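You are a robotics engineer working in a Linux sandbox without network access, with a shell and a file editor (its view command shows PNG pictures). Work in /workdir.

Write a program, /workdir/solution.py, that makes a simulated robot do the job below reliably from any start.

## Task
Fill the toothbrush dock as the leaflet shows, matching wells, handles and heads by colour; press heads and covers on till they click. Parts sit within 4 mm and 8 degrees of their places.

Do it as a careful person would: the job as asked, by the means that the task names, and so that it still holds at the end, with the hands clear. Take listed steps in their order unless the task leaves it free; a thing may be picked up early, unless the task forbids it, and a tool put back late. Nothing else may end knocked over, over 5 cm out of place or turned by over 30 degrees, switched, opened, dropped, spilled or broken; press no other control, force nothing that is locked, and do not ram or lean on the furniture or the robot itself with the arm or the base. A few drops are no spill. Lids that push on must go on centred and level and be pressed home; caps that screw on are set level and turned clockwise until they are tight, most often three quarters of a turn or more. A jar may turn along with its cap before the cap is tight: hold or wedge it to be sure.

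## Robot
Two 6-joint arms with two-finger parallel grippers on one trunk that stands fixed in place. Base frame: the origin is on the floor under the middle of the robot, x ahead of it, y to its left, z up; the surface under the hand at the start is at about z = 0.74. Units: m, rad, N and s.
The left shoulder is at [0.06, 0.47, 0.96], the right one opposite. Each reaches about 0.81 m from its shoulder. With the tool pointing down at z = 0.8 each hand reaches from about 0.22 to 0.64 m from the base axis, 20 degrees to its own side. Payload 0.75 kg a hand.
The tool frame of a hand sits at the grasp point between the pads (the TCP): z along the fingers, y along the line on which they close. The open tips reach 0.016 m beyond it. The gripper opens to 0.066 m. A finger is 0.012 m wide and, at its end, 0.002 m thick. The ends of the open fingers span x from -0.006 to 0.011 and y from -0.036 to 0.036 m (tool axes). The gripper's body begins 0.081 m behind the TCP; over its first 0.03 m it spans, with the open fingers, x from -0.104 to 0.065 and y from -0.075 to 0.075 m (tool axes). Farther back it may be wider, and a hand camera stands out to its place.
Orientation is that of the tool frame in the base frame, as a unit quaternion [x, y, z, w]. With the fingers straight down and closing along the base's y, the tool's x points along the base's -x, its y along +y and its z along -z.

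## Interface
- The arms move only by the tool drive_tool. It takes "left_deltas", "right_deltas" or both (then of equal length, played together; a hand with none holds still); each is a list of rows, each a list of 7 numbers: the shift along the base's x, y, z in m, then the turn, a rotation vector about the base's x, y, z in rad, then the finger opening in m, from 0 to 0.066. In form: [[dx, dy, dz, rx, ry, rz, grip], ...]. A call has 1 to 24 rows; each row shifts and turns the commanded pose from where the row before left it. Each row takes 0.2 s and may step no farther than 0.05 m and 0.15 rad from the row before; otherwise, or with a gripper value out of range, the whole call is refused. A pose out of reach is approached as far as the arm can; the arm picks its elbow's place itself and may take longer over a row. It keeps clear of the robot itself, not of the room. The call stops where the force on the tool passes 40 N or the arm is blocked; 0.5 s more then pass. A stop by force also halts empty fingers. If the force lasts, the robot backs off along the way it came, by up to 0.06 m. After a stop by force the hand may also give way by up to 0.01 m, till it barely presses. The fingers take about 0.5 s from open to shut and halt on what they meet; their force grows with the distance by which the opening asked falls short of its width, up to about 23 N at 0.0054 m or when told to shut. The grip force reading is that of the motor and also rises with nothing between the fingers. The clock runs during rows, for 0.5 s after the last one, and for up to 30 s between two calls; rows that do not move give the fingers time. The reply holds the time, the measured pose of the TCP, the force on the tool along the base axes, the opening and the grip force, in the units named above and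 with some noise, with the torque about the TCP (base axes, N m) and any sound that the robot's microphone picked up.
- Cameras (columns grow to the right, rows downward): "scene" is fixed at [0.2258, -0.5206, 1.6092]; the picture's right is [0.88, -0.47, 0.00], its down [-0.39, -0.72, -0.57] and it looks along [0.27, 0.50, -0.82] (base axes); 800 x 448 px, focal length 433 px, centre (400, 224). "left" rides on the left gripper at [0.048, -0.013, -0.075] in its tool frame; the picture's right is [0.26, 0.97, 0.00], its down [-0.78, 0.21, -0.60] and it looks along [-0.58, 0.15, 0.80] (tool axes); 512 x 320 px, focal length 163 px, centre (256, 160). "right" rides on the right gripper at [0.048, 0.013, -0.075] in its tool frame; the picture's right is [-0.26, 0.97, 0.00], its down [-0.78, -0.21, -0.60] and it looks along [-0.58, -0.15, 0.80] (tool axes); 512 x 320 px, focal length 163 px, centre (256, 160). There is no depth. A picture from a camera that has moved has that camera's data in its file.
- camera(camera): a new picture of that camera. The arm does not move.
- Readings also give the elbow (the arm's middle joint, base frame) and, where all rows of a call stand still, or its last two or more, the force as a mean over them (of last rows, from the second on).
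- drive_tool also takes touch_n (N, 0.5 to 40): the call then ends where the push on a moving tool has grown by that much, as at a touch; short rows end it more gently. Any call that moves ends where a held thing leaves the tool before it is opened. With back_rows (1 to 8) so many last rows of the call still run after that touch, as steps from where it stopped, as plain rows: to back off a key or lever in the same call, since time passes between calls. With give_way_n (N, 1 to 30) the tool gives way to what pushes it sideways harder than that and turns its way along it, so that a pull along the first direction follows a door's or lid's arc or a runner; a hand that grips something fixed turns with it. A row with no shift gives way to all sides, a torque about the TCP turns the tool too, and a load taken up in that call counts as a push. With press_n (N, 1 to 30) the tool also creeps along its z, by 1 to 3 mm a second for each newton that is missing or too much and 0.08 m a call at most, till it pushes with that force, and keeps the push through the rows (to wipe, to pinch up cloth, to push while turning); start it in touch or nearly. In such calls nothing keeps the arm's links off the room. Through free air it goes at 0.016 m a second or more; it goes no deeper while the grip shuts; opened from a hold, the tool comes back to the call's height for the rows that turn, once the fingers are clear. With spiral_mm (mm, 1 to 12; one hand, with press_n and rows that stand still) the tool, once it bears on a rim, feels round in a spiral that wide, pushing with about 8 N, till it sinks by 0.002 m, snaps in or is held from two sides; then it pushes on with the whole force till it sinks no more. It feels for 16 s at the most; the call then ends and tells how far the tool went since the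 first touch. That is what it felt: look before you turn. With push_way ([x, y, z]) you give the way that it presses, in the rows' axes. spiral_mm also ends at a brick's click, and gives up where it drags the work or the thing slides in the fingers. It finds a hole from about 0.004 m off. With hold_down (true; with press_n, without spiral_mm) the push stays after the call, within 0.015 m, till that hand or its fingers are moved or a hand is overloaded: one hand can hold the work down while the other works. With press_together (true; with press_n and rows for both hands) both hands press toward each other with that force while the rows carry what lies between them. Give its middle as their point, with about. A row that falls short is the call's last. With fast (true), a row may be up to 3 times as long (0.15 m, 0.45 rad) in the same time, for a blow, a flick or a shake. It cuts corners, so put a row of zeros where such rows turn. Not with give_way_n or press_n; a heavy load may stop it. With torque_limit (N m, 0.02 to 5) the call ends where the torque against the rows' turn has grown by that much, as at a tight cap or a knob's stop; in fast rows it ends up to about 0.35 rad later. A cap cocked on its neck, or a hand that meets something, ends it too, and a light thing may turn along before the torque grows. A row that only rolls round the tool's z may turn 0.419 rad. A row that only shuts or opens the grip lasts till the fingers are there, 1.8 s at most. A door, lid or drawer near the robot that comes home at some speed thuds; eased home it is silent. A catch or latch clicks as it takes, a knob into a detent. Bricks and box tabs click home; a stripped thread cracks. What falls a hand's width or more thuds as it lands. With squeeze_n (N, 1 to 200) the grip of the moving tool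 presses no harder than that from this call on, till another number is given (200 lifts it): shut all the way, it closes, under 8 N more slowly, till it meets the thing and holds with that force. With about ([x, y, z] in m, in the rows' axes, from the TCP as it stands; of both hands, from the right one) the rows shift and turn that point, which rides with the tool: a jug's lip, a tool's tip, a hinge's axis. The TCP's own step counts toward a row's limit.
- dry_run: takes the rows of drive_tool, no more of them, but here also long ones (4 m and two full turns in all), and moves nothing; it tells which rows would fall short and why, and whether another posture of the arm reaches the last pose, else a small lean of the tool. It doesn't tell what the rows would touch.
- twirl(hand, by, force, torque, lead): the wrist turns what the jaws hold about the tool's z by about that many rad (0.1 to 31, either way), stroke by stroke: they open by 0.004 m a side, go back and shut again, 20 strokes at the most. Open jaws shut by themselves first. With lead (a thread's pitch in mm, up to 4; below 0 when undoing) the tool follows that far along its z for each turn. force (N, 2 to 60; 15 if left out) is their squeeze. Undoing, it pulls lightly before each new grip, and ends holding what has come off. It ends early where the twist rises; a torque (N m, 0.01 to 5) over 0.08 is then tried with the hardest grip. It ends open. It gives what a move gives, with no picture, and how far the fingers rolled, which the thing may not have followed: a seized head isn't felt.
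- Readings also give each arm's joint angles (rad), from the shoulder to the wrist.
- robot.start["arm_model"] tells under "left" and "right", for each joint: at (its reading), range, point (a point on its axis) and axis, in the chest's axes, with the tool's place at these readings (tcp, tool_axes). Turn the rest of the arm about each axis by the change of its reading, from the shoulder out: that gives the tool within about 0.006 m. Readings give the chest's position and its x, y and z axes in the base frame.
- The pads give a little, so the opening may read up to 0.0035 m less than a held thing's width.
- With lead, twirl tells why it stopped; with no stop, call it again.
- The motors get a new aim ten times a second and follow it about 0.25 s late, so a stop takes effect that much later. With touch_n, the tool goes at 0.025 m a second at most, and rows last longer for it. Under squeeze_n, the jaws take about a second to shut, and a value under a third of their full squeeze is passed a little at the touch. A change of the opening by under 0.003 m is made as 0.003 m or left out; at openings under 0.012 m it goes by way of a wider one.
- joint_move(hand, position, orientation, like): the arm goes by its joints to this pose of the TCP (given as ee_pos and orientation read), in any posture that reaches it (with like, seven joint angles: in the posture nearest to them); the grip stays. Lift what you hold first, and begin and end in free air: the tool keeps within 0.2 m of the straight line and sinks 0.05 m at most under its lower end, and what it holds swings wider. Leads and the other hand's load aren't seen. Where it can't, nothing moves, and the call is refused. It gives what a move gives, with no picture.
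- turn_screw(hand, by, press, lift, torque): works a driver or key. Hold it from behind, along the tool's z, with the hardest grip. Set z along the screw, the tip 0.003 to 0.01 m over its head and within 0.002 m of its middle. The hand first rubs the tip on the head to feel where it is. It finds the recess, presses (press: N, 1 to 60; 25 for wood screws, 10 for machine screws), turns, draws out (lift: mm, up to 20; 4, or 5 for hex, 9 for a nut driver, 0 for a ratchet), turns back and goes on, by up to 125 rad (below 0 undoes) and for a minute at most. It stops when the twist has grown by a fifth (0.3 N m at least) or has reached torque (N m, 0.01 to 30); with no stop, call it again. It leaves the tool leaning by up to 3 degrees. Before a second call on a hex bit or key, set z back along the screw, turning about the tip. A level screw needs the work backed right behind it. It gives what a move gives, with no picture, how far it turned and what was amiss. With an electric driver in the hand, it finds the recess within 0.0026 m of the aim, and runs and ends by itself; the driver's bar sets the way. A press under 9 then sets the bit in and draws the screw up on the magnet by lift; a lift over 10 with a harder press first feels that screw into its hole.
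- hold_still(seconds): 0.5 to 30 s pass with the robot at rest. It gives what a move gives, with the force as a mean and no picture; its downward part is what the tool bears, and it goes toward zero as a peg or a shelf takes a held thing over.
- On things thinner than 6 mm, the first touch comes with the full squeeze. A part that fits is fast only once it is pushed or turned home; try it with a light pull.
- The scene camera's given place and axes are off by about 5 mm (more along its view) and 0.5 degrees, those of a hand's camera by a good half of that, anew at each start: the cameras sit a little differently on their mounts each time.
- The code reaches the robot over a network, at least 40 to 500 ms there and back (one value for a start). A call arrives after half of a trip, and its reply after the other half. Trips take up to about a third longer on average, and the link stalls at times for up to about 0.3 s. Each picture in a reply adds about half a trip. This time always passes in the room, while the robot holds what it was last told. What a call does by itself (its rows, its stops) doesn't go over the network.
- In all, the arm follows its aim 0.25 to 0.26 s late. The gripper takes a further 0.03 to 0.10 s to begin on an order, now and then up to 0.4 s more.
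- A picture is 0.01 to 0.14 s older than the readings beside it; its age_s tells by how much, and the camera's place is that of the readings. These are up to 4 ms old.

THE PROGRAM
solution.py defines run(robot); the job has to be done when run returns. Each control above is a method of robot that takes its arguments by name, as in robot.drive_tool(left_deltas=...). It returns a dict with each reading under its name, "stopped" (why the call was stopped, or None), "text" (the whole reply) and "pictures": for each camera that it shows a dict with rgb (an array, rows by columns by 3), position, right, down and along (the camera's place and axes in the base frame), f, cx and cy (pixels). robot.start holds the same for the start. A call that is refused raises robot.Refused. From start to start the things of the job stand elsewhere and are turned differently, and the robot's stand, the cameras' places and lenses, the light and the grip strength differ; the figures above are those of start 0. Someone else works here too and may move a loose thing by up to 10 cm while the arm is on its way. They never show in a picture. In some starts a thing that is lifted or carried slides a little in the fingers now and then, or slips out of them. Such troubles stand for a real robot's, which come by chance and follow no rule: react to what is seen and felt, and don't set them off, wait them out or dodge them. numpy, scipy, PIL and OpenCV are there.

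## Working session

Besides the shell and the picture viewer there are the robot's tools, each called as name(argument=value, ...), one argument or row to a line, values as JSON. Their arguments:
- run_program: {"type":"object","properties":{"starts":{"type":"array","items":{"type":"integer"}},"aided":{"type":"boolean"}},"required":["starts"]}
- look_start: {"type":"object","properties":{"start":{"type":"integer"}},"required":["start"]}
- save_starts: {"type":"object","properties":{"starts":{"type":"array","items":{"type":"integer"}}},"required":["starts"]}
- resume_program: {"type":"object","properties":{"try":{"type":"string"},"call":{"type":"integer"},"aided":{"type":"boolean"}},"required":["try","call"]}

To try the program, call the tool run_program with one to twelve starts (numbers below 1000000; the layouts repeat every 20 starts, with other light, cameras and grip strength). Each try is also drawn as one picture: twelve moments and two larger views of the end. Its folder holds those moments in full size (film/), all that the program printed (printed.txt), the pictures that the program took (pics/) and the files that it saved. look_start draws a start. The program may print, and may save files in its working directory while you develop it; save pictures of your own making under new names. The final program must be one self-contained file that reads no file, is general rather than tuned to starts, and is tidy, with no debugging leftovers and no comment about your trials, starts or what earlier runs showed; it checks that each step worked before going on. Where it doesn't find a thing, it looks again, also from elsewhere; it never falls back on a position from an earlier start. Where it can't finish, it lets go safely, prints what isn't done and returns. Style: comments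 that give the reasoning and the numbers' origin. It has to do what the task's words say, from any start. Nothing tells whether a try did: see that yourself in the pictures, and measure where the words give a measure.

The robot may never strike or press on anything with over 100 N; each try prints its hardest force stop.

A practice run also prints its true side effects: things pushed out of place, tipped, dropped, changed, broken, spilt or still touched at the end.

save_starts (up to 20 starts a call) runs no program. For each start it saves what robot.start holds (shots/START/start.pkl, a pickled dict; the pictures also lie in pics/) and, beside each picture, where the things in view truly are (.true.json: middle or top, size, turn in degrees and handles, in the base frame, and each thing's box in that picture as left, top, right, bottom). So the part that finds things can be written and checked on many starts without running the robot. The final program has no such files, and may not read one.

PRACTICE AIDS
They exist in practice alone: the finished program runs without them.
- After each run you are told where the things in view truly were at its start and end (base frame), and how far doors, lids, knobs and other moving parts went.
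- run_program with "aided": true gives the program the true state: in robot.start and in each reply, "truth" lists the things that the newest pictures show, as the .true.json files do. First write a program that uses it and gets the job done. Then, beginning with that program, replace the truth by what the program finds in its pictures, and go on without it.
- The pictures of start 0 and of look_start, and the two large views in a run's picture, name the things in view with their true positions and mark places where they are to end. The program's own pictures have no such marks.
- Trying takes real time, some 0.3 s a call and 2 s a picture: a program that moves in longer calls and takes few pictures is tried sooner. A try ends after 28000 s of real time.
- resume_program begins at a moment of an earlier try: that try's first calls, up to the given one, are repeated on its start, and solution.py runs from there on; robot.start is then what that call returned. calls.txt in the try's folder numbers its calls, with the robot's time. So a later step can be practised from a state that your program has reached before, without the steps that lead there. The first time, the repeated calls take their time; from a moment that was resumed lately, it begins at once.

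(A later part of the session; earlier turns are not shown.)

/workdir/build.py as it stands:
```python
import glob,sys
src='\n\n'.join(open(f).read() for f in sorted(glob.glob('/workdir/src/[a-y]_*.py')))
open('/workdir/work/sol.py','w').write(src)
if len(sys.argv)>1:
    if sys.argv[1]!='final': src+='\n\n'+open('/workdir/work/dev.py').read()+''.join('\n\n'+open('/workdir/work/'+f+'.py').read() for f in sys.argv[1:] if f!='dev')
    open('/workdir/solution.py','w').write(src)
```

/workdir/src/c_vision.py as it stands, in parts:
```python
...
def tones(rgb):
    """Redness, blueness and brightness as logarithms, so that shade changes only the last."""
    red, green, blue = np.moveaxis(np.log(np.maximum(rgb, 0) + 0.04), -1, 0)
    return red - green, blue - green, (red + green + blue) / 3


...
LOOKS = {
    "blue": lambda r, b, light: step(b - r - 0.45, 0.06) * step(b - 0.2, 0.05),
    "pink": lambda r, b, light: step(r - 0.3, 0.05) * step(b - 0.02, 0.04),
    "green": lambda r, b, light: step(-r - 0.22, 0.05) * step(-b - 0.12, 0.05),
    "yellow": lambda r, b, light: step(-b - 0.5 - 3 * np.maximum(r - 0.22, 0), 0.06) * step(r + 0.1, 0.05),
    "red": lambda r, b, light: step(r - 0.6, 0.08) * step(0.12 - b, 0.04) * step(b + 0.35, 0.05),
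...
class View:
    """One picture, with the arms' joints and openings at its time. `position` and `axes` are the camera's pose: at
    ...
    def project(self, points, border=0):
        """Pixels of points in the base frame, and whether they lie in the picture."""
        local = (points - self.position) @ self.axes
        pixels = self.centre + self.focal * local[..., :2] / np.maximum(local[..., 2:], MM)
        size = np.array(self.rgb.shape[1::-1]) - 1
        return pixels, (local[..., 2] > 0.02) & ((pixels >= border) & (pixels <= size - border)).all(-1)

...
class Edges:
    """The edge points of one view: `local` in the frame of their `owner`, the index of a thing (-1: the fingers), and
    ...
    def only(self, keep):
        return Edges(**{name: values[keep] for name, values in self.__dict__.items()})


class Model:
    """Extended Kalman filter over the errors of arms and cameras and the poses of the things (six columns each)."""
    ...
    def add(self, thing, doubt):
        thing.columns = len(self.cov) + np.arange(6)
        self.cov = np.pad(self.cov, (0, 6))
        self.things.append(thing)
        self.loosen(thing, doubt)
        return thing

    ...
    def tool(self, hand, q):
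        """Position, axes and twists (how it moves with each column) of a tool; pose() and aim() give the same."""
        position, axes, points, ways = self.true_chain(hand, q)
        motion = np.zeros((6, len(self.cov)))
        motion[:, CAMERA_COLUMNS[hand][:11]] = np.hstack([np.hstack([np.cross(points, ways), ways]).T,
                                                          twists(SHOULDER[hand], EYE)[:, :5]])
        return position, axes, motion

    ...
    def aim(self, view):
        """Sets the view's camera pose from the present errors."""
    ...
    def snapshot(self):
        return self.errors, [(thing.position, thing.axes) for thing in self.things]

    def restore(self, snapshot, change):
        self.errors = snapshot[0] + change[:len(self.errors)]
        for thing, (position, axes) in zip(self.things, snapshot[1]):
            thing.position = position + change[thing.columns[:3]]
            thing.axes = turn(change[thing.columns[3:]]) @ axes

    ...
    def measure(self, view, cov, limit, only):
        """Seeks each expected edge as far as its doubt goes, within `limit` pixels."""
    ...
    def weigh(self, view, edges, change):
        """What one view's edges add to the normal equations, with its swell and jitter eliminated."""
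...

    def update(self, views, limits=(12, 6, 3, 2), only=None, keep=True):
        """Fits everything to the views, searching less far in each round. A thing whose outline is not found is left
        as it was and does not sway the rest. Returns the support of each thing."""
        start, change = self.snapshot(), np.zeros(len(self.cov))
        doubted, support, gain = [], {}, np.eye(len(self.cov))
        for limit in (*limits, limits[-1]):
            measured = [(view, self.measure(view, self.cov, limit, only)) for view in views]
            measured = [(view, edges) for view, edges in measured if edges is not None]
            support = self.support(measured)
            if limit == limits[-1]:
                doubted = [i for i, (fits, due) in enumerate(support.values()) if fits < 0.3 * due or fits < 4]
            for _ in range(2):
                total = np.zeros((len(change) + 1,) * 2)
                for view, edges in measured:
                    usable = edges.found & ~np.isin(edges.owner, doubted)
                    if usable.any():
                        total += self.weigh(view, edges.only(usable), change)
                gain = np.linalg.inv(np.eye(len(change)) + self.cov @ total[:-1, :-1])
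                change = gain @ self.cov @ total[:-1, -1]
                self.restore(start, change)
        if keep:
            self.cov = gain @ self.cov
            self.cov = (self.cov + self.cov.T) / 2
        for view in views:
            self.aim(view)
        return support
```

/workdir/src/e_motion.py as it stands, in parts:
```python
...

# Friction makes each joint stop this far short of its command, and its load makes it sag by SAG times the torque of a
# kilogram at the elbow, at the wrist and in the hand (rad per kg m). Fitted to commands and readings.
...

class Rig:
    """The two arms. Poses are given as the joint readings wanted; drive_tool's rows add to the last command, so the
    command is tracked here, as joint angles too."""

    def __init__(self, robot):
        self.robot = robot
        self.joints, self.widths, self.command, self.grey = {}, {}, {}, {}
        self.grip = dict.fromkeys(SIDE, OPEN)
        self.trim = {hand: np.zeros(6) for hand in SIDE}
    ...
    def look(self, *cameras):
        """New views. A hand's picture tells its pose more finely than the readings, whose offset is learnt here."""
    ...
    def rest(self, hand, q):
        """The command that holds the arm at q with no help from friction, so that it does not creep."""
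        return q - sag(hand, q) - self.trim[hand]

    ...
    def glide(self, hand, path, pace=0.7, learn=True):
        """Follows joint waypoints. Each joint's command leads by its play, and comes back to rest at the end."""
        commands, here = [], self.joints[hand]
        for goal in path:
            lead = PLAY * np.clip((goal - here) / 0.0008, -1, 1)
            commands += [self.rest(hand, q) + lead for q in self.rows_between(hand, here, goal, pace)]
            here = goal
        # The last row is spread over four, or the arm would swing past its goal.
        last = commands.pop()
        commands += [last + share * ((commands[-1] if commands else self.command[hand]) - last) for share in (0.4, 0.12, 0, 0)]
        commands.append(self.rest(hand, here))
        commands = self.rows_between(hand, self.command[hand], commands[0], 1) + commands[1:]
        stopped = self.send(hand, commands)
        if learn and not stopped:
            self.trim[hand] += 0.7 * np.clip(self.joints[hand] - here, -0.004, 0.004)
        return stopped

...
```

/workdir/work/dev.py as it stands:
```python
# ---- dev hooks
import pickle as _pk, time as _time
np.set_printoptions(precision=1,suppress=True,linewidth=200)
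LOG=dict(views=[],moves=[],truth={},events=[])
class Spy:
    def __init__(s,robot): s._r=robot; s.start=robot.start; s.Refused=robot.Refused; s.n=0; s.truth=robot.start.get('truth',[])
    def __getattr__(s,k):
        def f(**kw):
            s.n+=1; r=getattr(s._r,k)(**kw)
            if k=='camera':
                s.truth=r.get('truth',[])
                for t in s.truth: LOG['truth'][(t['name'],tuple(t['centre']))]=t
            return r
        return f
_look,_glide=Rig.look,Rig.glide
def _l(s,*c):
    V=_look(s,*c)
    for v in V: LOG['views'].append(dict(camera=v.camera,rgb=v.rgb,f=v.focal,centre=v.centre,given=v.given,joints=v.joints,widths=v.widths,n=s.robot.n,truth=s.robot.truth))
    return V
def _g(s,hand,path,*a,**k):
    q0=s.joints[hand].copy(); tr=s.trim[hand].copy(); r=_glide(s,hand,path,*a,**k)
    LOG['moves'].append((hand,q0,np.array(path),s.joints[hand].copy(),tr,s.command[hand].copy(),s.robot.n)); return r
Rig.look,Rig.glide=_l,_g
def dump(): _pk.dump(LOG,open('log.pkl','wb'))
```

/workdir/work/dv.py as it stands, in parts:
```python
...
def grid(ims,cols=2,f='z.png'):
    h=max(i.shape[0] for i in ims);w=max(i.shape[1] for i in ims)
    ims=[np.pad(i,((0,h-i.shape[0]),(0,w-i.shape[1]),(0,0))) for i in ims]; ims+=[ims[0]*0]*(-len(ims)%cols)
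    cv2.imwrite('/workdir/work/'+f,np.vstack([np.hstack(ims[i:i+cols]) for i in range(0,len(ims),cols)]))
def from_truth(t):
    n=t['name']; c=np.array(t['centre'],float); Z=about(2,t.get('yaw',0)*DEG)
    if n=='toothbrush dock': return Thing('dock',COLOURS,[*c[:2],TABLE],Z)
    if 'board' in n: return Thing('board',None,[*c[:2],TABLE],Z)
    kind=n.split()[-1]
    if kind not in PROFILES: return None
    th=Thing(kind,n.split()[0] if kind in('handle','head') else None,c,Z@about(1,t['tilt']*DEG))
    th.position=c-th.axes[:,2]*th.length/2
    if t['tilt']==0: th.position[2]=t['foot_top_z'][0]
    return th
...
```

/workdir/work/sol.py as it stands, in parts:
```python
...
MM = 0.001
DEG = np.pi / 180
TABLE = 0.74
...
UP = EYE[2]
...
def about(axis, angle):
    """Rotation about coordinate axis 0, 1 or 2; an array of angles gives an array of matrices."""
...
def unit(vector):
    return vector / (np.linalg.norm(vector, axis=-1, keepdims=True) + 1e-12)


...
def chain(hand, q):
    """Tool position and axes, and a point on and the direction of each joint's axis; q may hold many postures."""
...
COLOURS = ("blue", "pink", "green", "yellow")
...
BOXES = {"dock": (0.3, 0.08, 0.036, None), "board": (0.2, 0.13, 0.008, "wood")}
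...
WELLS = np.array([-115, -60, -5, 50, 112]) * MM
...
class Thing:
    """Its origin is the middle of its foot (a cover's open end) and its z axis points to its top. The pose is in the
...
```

```bash
cd /workdir; python3 - <<'E'
s=open('/workdir/src/e_motion.py').read()
a=s.index('# Friction makes each'); b=s.index('class Rig:')
s=s[:a]+'''# Each joint sags by SAG times the torque of a kilogram at the elbow, at the wrist and in the hand (rad per kg m), and
# friction stops it short of its command by PLAY and a share of that sag. Fitted to commands and readings; what is left
# is random, about 0.003 rad a joint or 1 mm at the tool.
SAG = np.array([[0, 0, 0], [15, 8, 28], [0, 24, 12], [0, 0, 77], [0, 0, 36], [0, 0, 0]]) * 1e-3
PLAY = np.array([5.2, 2.8, 6.3, 3.7, 3.7, 5.3]) * 1e-3
PLAY_SHARE = np.array([0, 0.51, 0.23, 0.1, 0.1, 0])
ROWS, ROW_SHIFT, ROW_TURN = 24, 0.045, 0.14


def sag(hand, q):
    _, axes, points, ways = chain(hand, q)
    masses = np.array([points[2], points[3], points[3] + 0.1 * axes[:, 2]])
    return np.einsum("jmk,jk,jm->j", np.cross(masses - points[:, None], -UP), ways, SAG)


def play(hand, q):
    return PLAY + PLAY_SHARE * np.abs(sag(hand, q))


'''+s[b:]
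s=s.replace("lead = PLAY * np","lead = play(hand, goal) * np").replace("0.7 * np.clip(self.joints[hand] - here, -0.004, 0.004)","0.3 * np.clip(self.joints[hand] - here, -0.005, 0.005)")
open('/workdir/src/e_motion.py','w').write(s)

s=open('/workdir/src/c_vision.py').read()
a=s.index('    def update(self')
s=s[:a]+'''    def solve(self, measured, start, change):
        """One Gauss-Newton step from the estimate `start` + `change`. Gives the new change and its covariance."""
        total = np.zeros((len(change) + 1,) * 2)
        for view, edges in measured:
            if len(edges.owner):
                total += self.weigh(view, edges, change)
        cov = np.linalg.solve(np.eye(len(change)) + self.cov @ total[:-1, :-1], self.cov)
        change = cov @ total[:-1, -1]
        self.restore(start, change)
        return change, (cov + cov.T) / 2

    def update(self, views, limits=(12, 6, 3, 2), only=None):
        """Fits everything to the views, searching less far in each round. A thing whose outline is not found is left
        as it was and does not sway the rest. Returns the support of each thing."""
        start, change = self.snapshot(), np.zeros(len(self.cov))
        for limit in (*limits, limits[-1]):
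            measured = [(view, self.measure(view, self.cov, limit, only)) for view in views]
            measured = [(view, edges) for view, edges in measured if edges is not None]
            support = self.support(measured)
            doubted = [index for index, (fits, due) in enumerate(support.values())
                       if limit == limits[-1] and fits < max(0.25 * due, 4)]
            measured = [(view, edges.only(edges.found & ~np.isin(edges.owner, doubted))) for view, edges in measured]
            for _ in range(2):
                change, cov = self.solve(measured, start, change)
        self.cov = cov
        for view in views:
            self.aim(view)
        return support
'''
open('/workdir/src/c_vision.py','w').write(s)
E
cat > src/d_search.py <<'E'
# ---------------------------------------------------------------- finding the things

# The part of the table that the hands can reach, as a grid of cells: rows along x, columns along y.
CELL = 3 * MM
CORNER = np.array([0.24, -0.66])
GRID = (184, 440)
CELLS = CORNER + CELL * np.moveaxis(np.indices(GRID), 0, -1)


def rectify(view, image, height):
    """The picture laid out on the grid at a height; black where the camera does not look."""
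    plane = np.array([[0, CELL, CORNER[0]], [CELL, 0, CORNER[1]], [0, 0, height]])
    plane[:, 2] -= view.position
    mapping = np.array([[view.focal, 0, view.centre[0]], [0, view.focal, view.centre[1]], [0, 0, 1]]) @ view.axes.T @ plane
    flat = cv2.warpPerspective(image, mapping, GRID[::-1], flags=cv2.INTER_LINEAR | cv2.WARP_INVERSE_MAP)
    flat[np.add.outer(mapping[2, 1] * np.arange(GRID[0]), mapping[2, 0] * np.arange(GRID[1])) < 0.02 - mapping[2, 2]] = 0
    return flat


def sample(grid, points):
    """Values of a grid at points (x, y)."""
    return ndimage.map_coordinates(grid, np.moveaxis((points - CORNER) / CELL, -1, 0), order=1)


def shifted_grid(grid, shift):
    """Each cell gets the value that lies `shift` (x, y) from it."""
    move = np.array([[1, 0, -shift[1] / CELL], [0, 1, -shift[0] / CELL]])
    return cv2.warpAffine(grid, move, GRID[::-1])


def peak(grid):
    cell = np.unravel_index(grid.argmax(), GRID)
    return grid[cell], CELLS[cell]


def find_rings(view):
    """The row of coloured rings in one view: its strength, and for each ring seen its colour and middle. The view may
    be some degrees off, so each ring may lie 9 mm from its place in the row."""
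    shades = tones(rectify(view, view.image, TABLE + BOXES["dock"][2]))
    radius = CELL * np.hypot(*(np.indices((23, 23)) - 11))
    band, hole, beyond = (np.abs(radius - middle * MM) < half * MM for middle, half in ((20, 3), (0, 11), (30, 3)))
    kernel = band / band.sum() - hole / hole.sum() - beyond / beyond.sum()
    rings = np.array([cv2.filter2D(LOOKS[colour](*shades), -1, kernel) for colour in COLOURS])
    loose = cv2.dilate(np.maximum(rings.max(0), 0), np.ones((5, 5)))
    rows = []
    for heading in np.arange(0, 180, 4) * DEG:
        slots = np.outer(WELLS[:4] - WELLS[:4].mean(), [np.cos(heading), np.sin(heading)])
        strength, middle = peak(sum(shifted_grid(loose, slot) for slot in slots))
        rows.append((strength, middle + slots))
    strength, slots = max(rows, key=lambda row: row[0])
    found = {}
    for slot in slots:
        near = np.linalg.norm(CELLS - slot, axis=2) < 12 * MM
        (value, middle), colour = max(((peak(ring * near), colour) for ring, colour in zip(rings, COLOURS)),
                                      key=lambda option: option[0][0])
        if value > 0.35:
            found[colour] = middle
    return strength, found


def find_dock(model, views):
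    """Finds the dock by its rings, and by their middles takes the coarse errors out of the arms and cameras."""
    for view in views:
        model.aim(view)
    rows = sorted(((*find_rings(view), view) for view in views), key=lambda row: -row[0])
    whole = [rings for _, rings, _ in rows if len(rings) == 4]
    if not whole:
        return None
    # The leaflet shows rings too, but only the dock's lie at the same place in all views.
    middles = np.array([np.mean(list(rings.values()), 0) for rings in whole])
    best = (np.linalg.norm(middles[:, None] - middles, axis=2) < 0.06).sum(1).argmax()
    colours, spots = list(whole[best]), list(whole[best].values())
    rows = [(view, rings) for _, rings, view in rows
            if len(rings) >= 2 and all(np.linalg.norm(rings[c] - whole[best][c]) < 0.08 for c in rings)]
    # The dock's dark body runs on beyond the rings at the pump's end.
    way, height, darker = unit(spots[3] - spots[0]), TABLE + BOXES["dock"][2], 0
    for view, rings in rows:
        if colours[0] in rings and colours[3] in rings:
            ends = np.array([rings[colours[0]] - 0.06 * way, rings[colours[3]] + 0.06 * way])
            light = sample(rectify(view, view.image, height).mean(2), ends)
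            darker += (light[0] - light[1]) * (light.min() > 0)
    if darker < 0:
        colours, way = colours[::-1], -way
    dock = Thing("dock", tuple(colours), [*(middles[best] - way * WELLS[:4].mean()), TABLE],
                 about(2, np.arctan2(way[1], way[0])))
    model.add(dock, [0.03, 0.03, 0, 0, 0, 0.2])
    measured = []
    for view, rings in rows:
        pixels = view.project(np.array([[*middle, height] for middle in rings.values()]))[0]
        local = [[WELLS[colours.index(colour)], 0, BOXES["dock"][2]] for colour in rings]
        measured.append((view, Edges(owner=np.full(pixels.size, len(model.things) - 1), local=np.repeat(local, 2, 0),
                                     normals=np.tile(np.eye(2), (len(pixels), 1)), distance=pixels.ravel(),
                                     group=np.arange(pixels.size))))
    start, change = model.snapshot(), np.zeros(len(model.cov))
    for reach in (80, 40, 20, 10, 8, 8):
        for _, edges in measured:
            edges.reach = np.full(len(edges.owner), reach)
        change, cov = model.solve(measured, start, change)
    model.cov = cov
    return dock
E
python3 build.py; cd work; cat >> dv.py <<'E'
def load(f):
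    L=pickle.load(open(f,'rb')); V=[]; grey={}
    for d in L['views']:
        p,R=d['given']; v=View(d['camera'],dict(rgb=d['rgb'],f=d['f'],cx=d['centre'][0]+.5,cy=d['centre'][1]+.5,position=p,right=R[:,0],down=R[:,1],along=R[:,2]),d['joints'],d['widths'],grey.get(d['camera']))
        grey[v.camera]=v.grey; v.n=d['n']; v.truth=d['truth']; V.append(v)
    return L,V
import glob
SURV=sorted(glob.glob('/workdir/runs/006*/log.pkl')+glob.glob('/workdir/runs/009*/log.pkl'))
E
cat > t10.py <<'E'
from dv import *
ims=[]
for f in SURV:
    L,V=load(f); m=Model(); t0=time.time(); d=find_dock(m,V); t1=time.time()
    s=m.update(V,limits=(10,6,3,2)); T=[t for t in L['truth'].values() if t['name']=='toothbrush dock'][0]
    print(f[14:-8],d.colour,(d.position[:2]-T['centre'][:2])*1e3,round(np.degrees(np.arctan2(d.axes[1,0],d.axes[0,0]))-T['yaw'],1),s[d],'%.1f %.1f'%(t1-t0,time.time()-t1),[v.grey.round().astype(int).tolist() for v in(V[0],V[1],V[10])])
    W=[(rectify(v,v.image,.753),rectify(v,1-LOOKS['black'](*tones(v.image)).astype(np.float32),.753)/np.linalg.norm(np.dstack([CELLS,np.full(GRID,.753)])-v.position,axis=2)**2) for v in V]
    im=sum(a*w[...,None] for a,w in W)/(sum(w for a,w in W)[...,None]+1e-3); r,b,l=tones(im)
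    ims.append(np.hstack([np.clip(im[...,::-1]*200,0,255),np.repeat(np.clip(128+(b-r)*600,0,255)[:,:220,None],3,2)]).astype(np.uint8))
grid([cv2.resize(i,None,fx=1.25,fy=1.25) for i in ims],2)
E
python3 t10.py
```

```text
006_start0 ('blue', 'pink', 'green', 'yellow') [-6.57 -0.52] -0.3 [1333. 1633.] 1.2 0.4 [[179, 178, 174], [195, 183, 173], [159, 156, 148]]
006_start3 ('blue', 'pink', 'green', 'yellow') [4.3  9.23] 0.7 [1527. 1910.] 1.1 0.4 [[145, 144, 129], [189, 190, 171], [153, 152, 139]]
009_start22 ('blue', 'pink', 'green', 'yellow') [2.96 7.69] 0.9 [1381. 1715.] 1.2 0.4 [[176, 171, 159], [171, 166, 156], [182, 179, 166]]
009_start24 ('blue', 'pink', 'green', 'yellow') [12.39 -0.91] -0.3 [1359. 1727.] 1.2 0.4 [[175, 168, 154], [176, 177, 156], [153, 148, 137]]
009_start25 ('blue', 'pink', 'green', 'yellow') [3.36 4.05] 0.5 [1297. 1774.] 1.2 0.4 [[170, 170, 162], [190, 199, 190], [158, 159, 149]]
009_start26 ('blue', 'pink', 'green', 'yellow') [ 3.64 -2.45] -0.2 [1398. 2007.] 1.2 0.4 [[210, 207, 184], [202, 196, 172], [163, 157, 140]]
009_start27 ('blue', 'pink', 'green', 'yellow') [ 4.66 -2.14] 0.1 [1626. 1883.] 1.2 0.4 [[180, 164, 148], [183, 173, 154], [160, 152, 137]]
009_start28 ('blue', 'pink', 'green', 'yellow') [-1.25 -0.72] -0.5 [1379. 1875.] 1.2 0.4 [[144, 148, 139], [157, 160, 151], [148, 150, 143]]
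```

View /workdir/work/z.png

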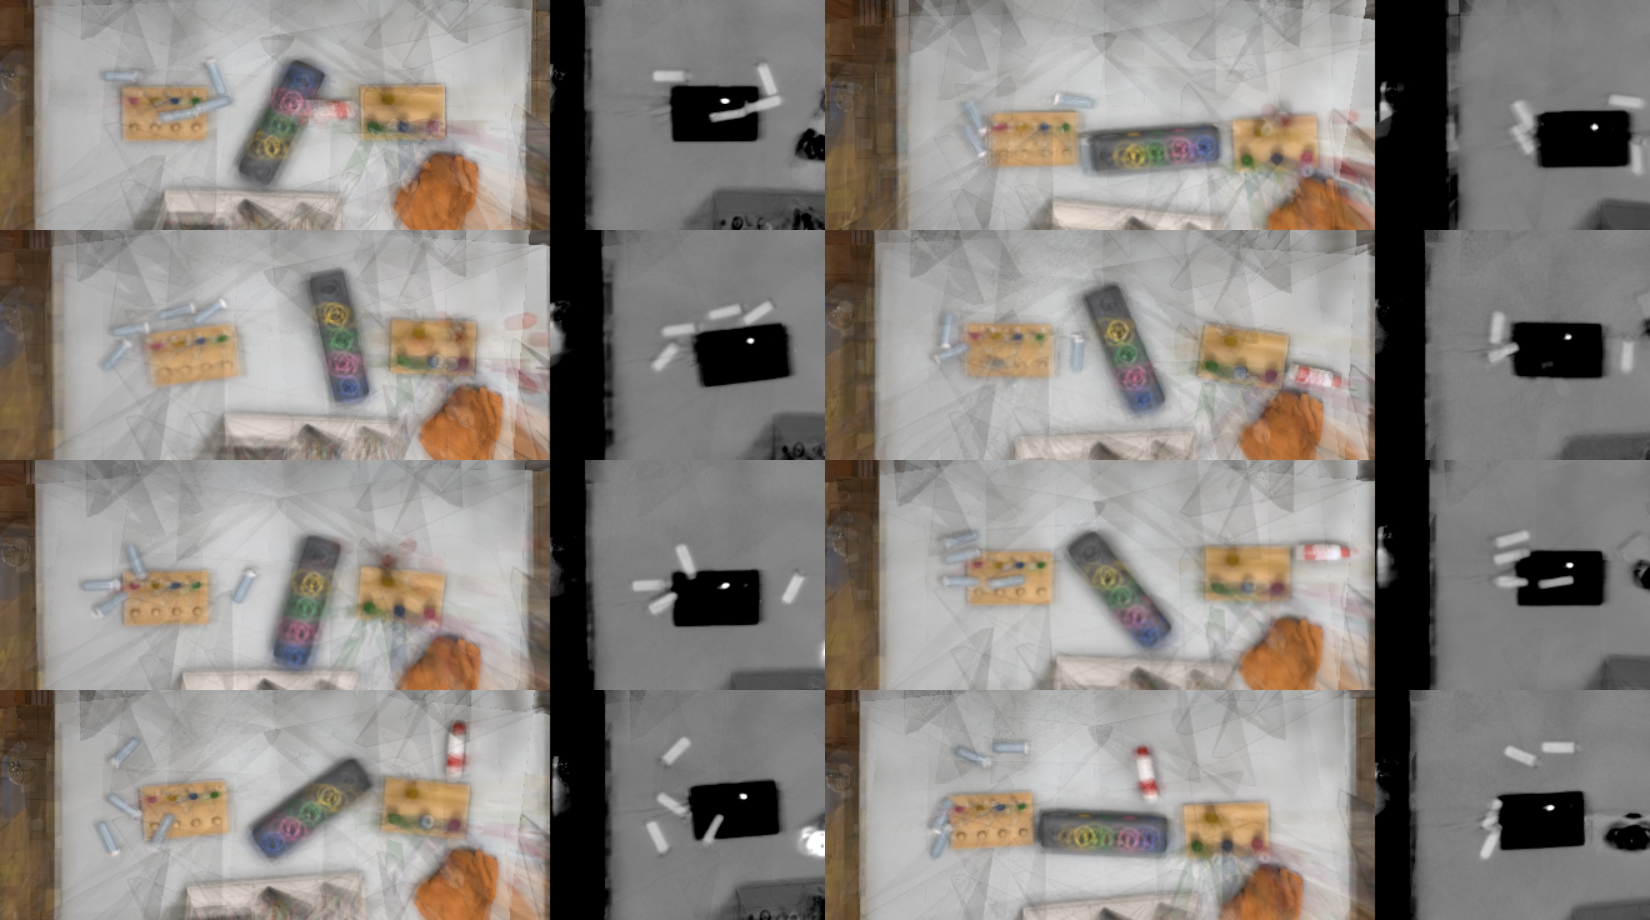

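```bash
cd /workdir
cd work; cat > t11.py <<'E'
from dv import *
ims=[]
for f,ks in ((SURV[0],(11,14,15)),(SURV[3],(11,13,14)),(SURV[5],(11,13,15))):
    L,V=load(f)
    for k in ks:
        v=V[k]; r,b,l=tones(cv2.GaussianBlur(v.image,(0,0),.7))
        ims.append(np.hstack([np.clip(v.image[...,::-1]*190,0,255),np.repeat(np.clip(160+(b-r)*400,0,255)[...,None],3,2)])[:190].astype(np.uint8))
grid([cv2.resize(i,None,fx=1.5,fy=1.5) for i in ims[::1]][:7],1)
E
python3 t11.py
```

```text
(no output)
```

View /workdir/work/z.png

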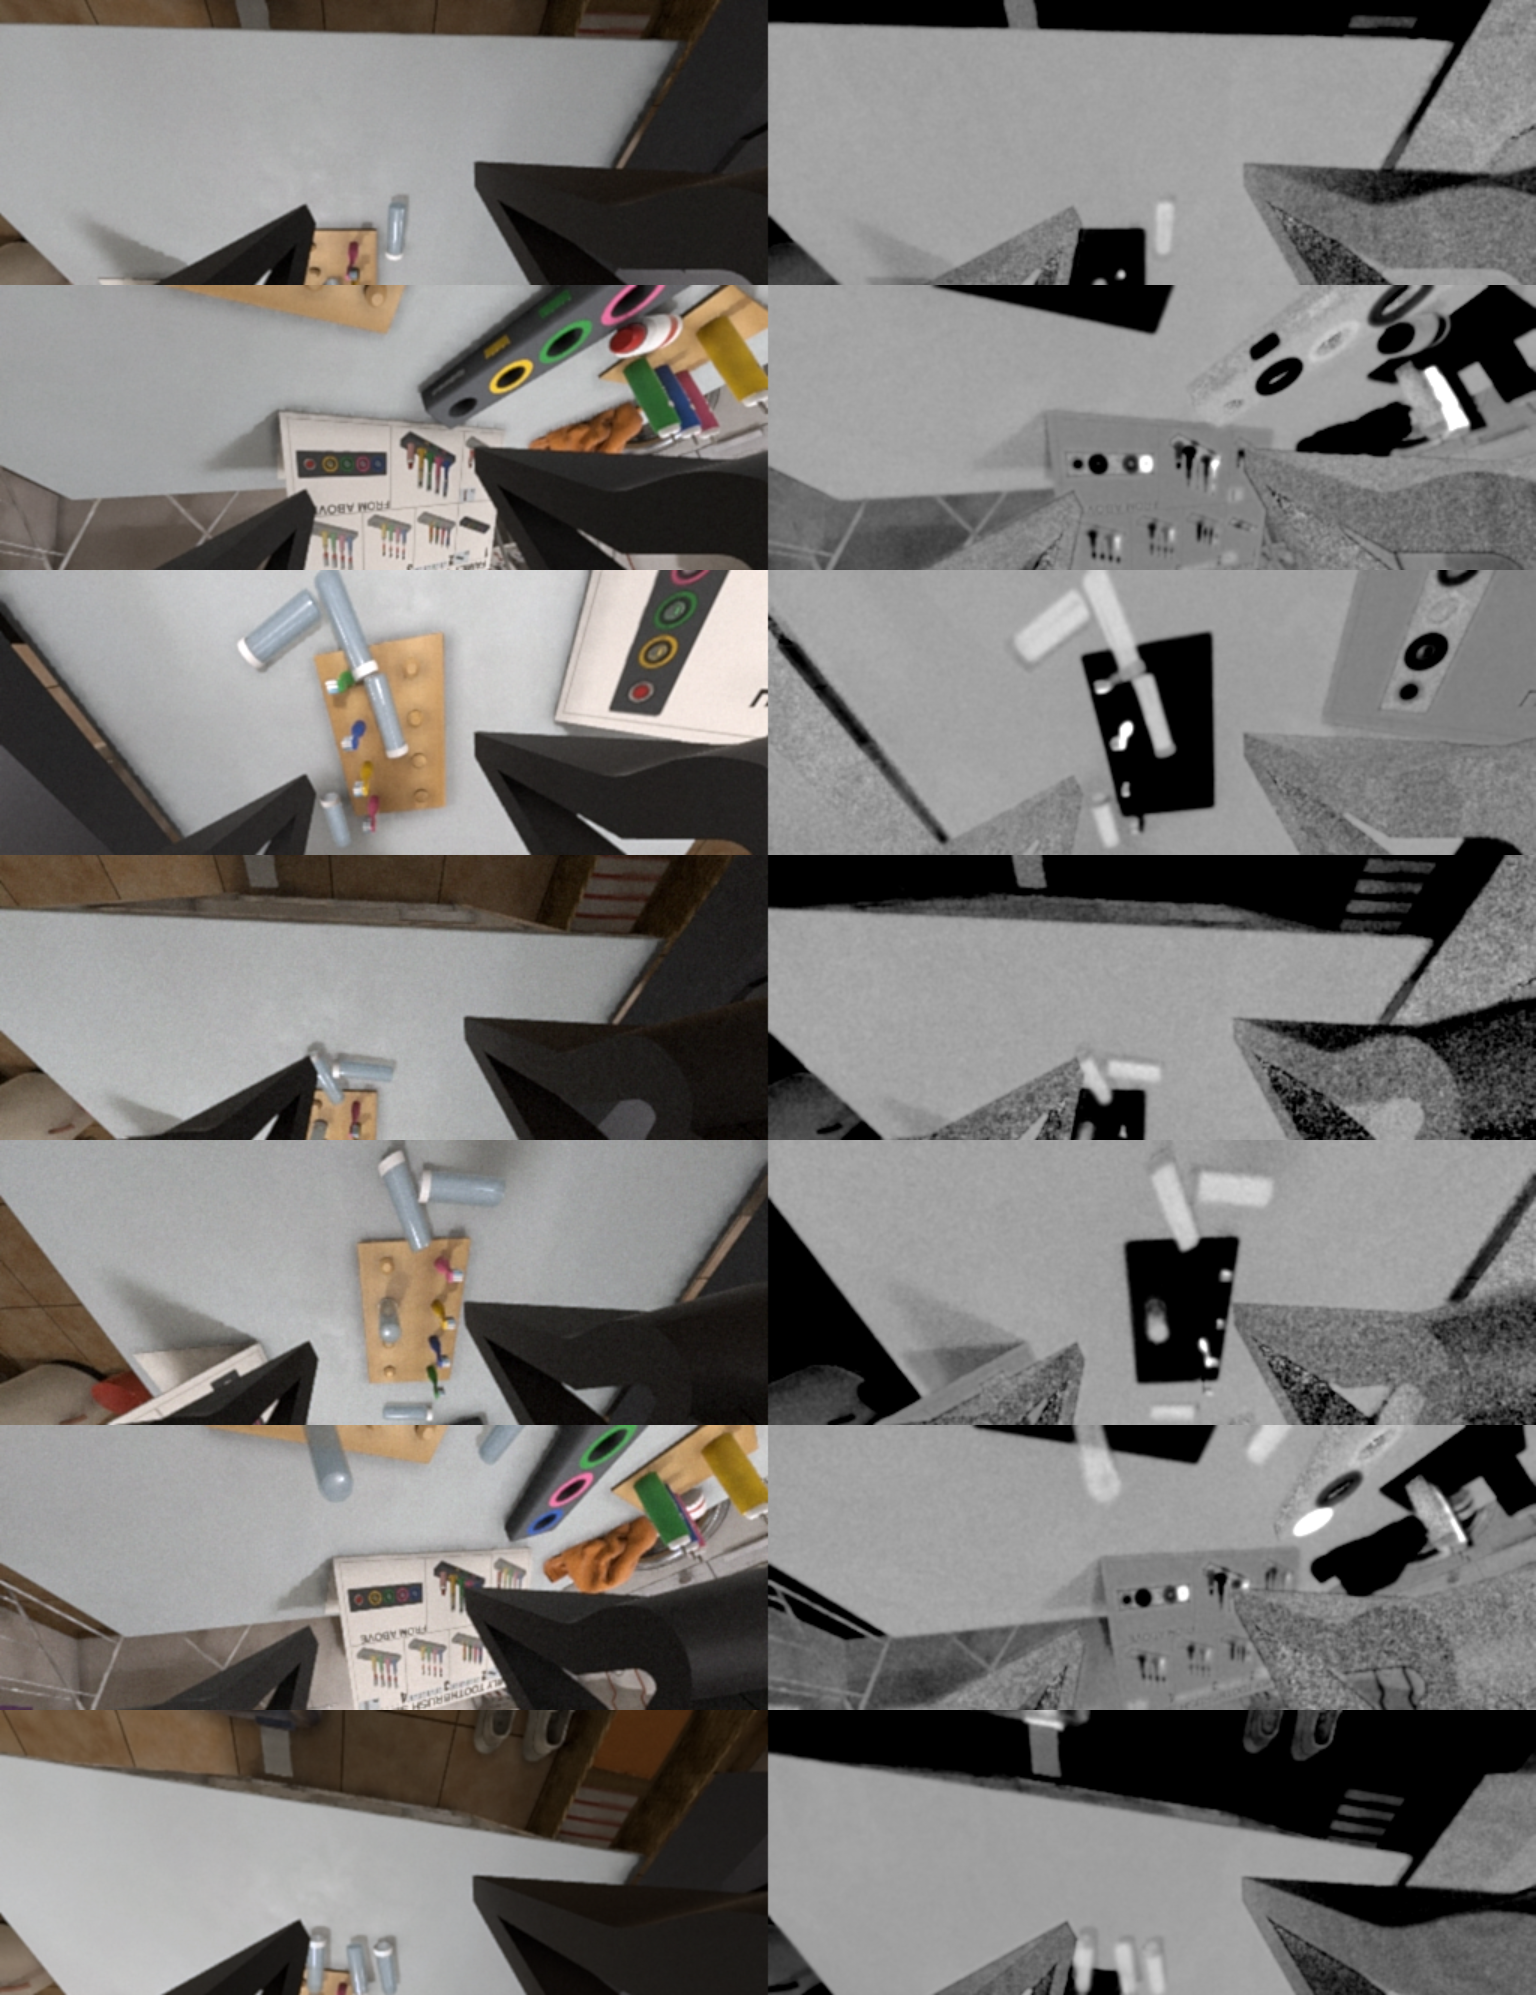

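```bash
cd /workdir && ls && wc -l src/*.py && cat build.py
```

```text
build.py
pics
runs
shots
solution.py
src
start0
work
  145 src/a_geometry.py
  149 src/b_things.py
  336 src/c_vision.py
  100 src/d_search.py
  108 src/e_motion.py
  838 total
import glob,sys
src='\n\n'.join(open(f).read() for f in sorted(glob.glob('/workdir/src/[a-y]_*.py')))
open('/workdir/work/sol.py','w').write(src)
if len(sys.argv)>1:
    if sys.argv[1]!='final': src+='\n\n'+open('/workdir/work/dev.py').read()+''.join('\n\n'+open('/workdir/work/'+f+'.py').read() for f in sys.argv[1:] if f!='dev')
    open('/workdir/solution.py','w').write(src)
```

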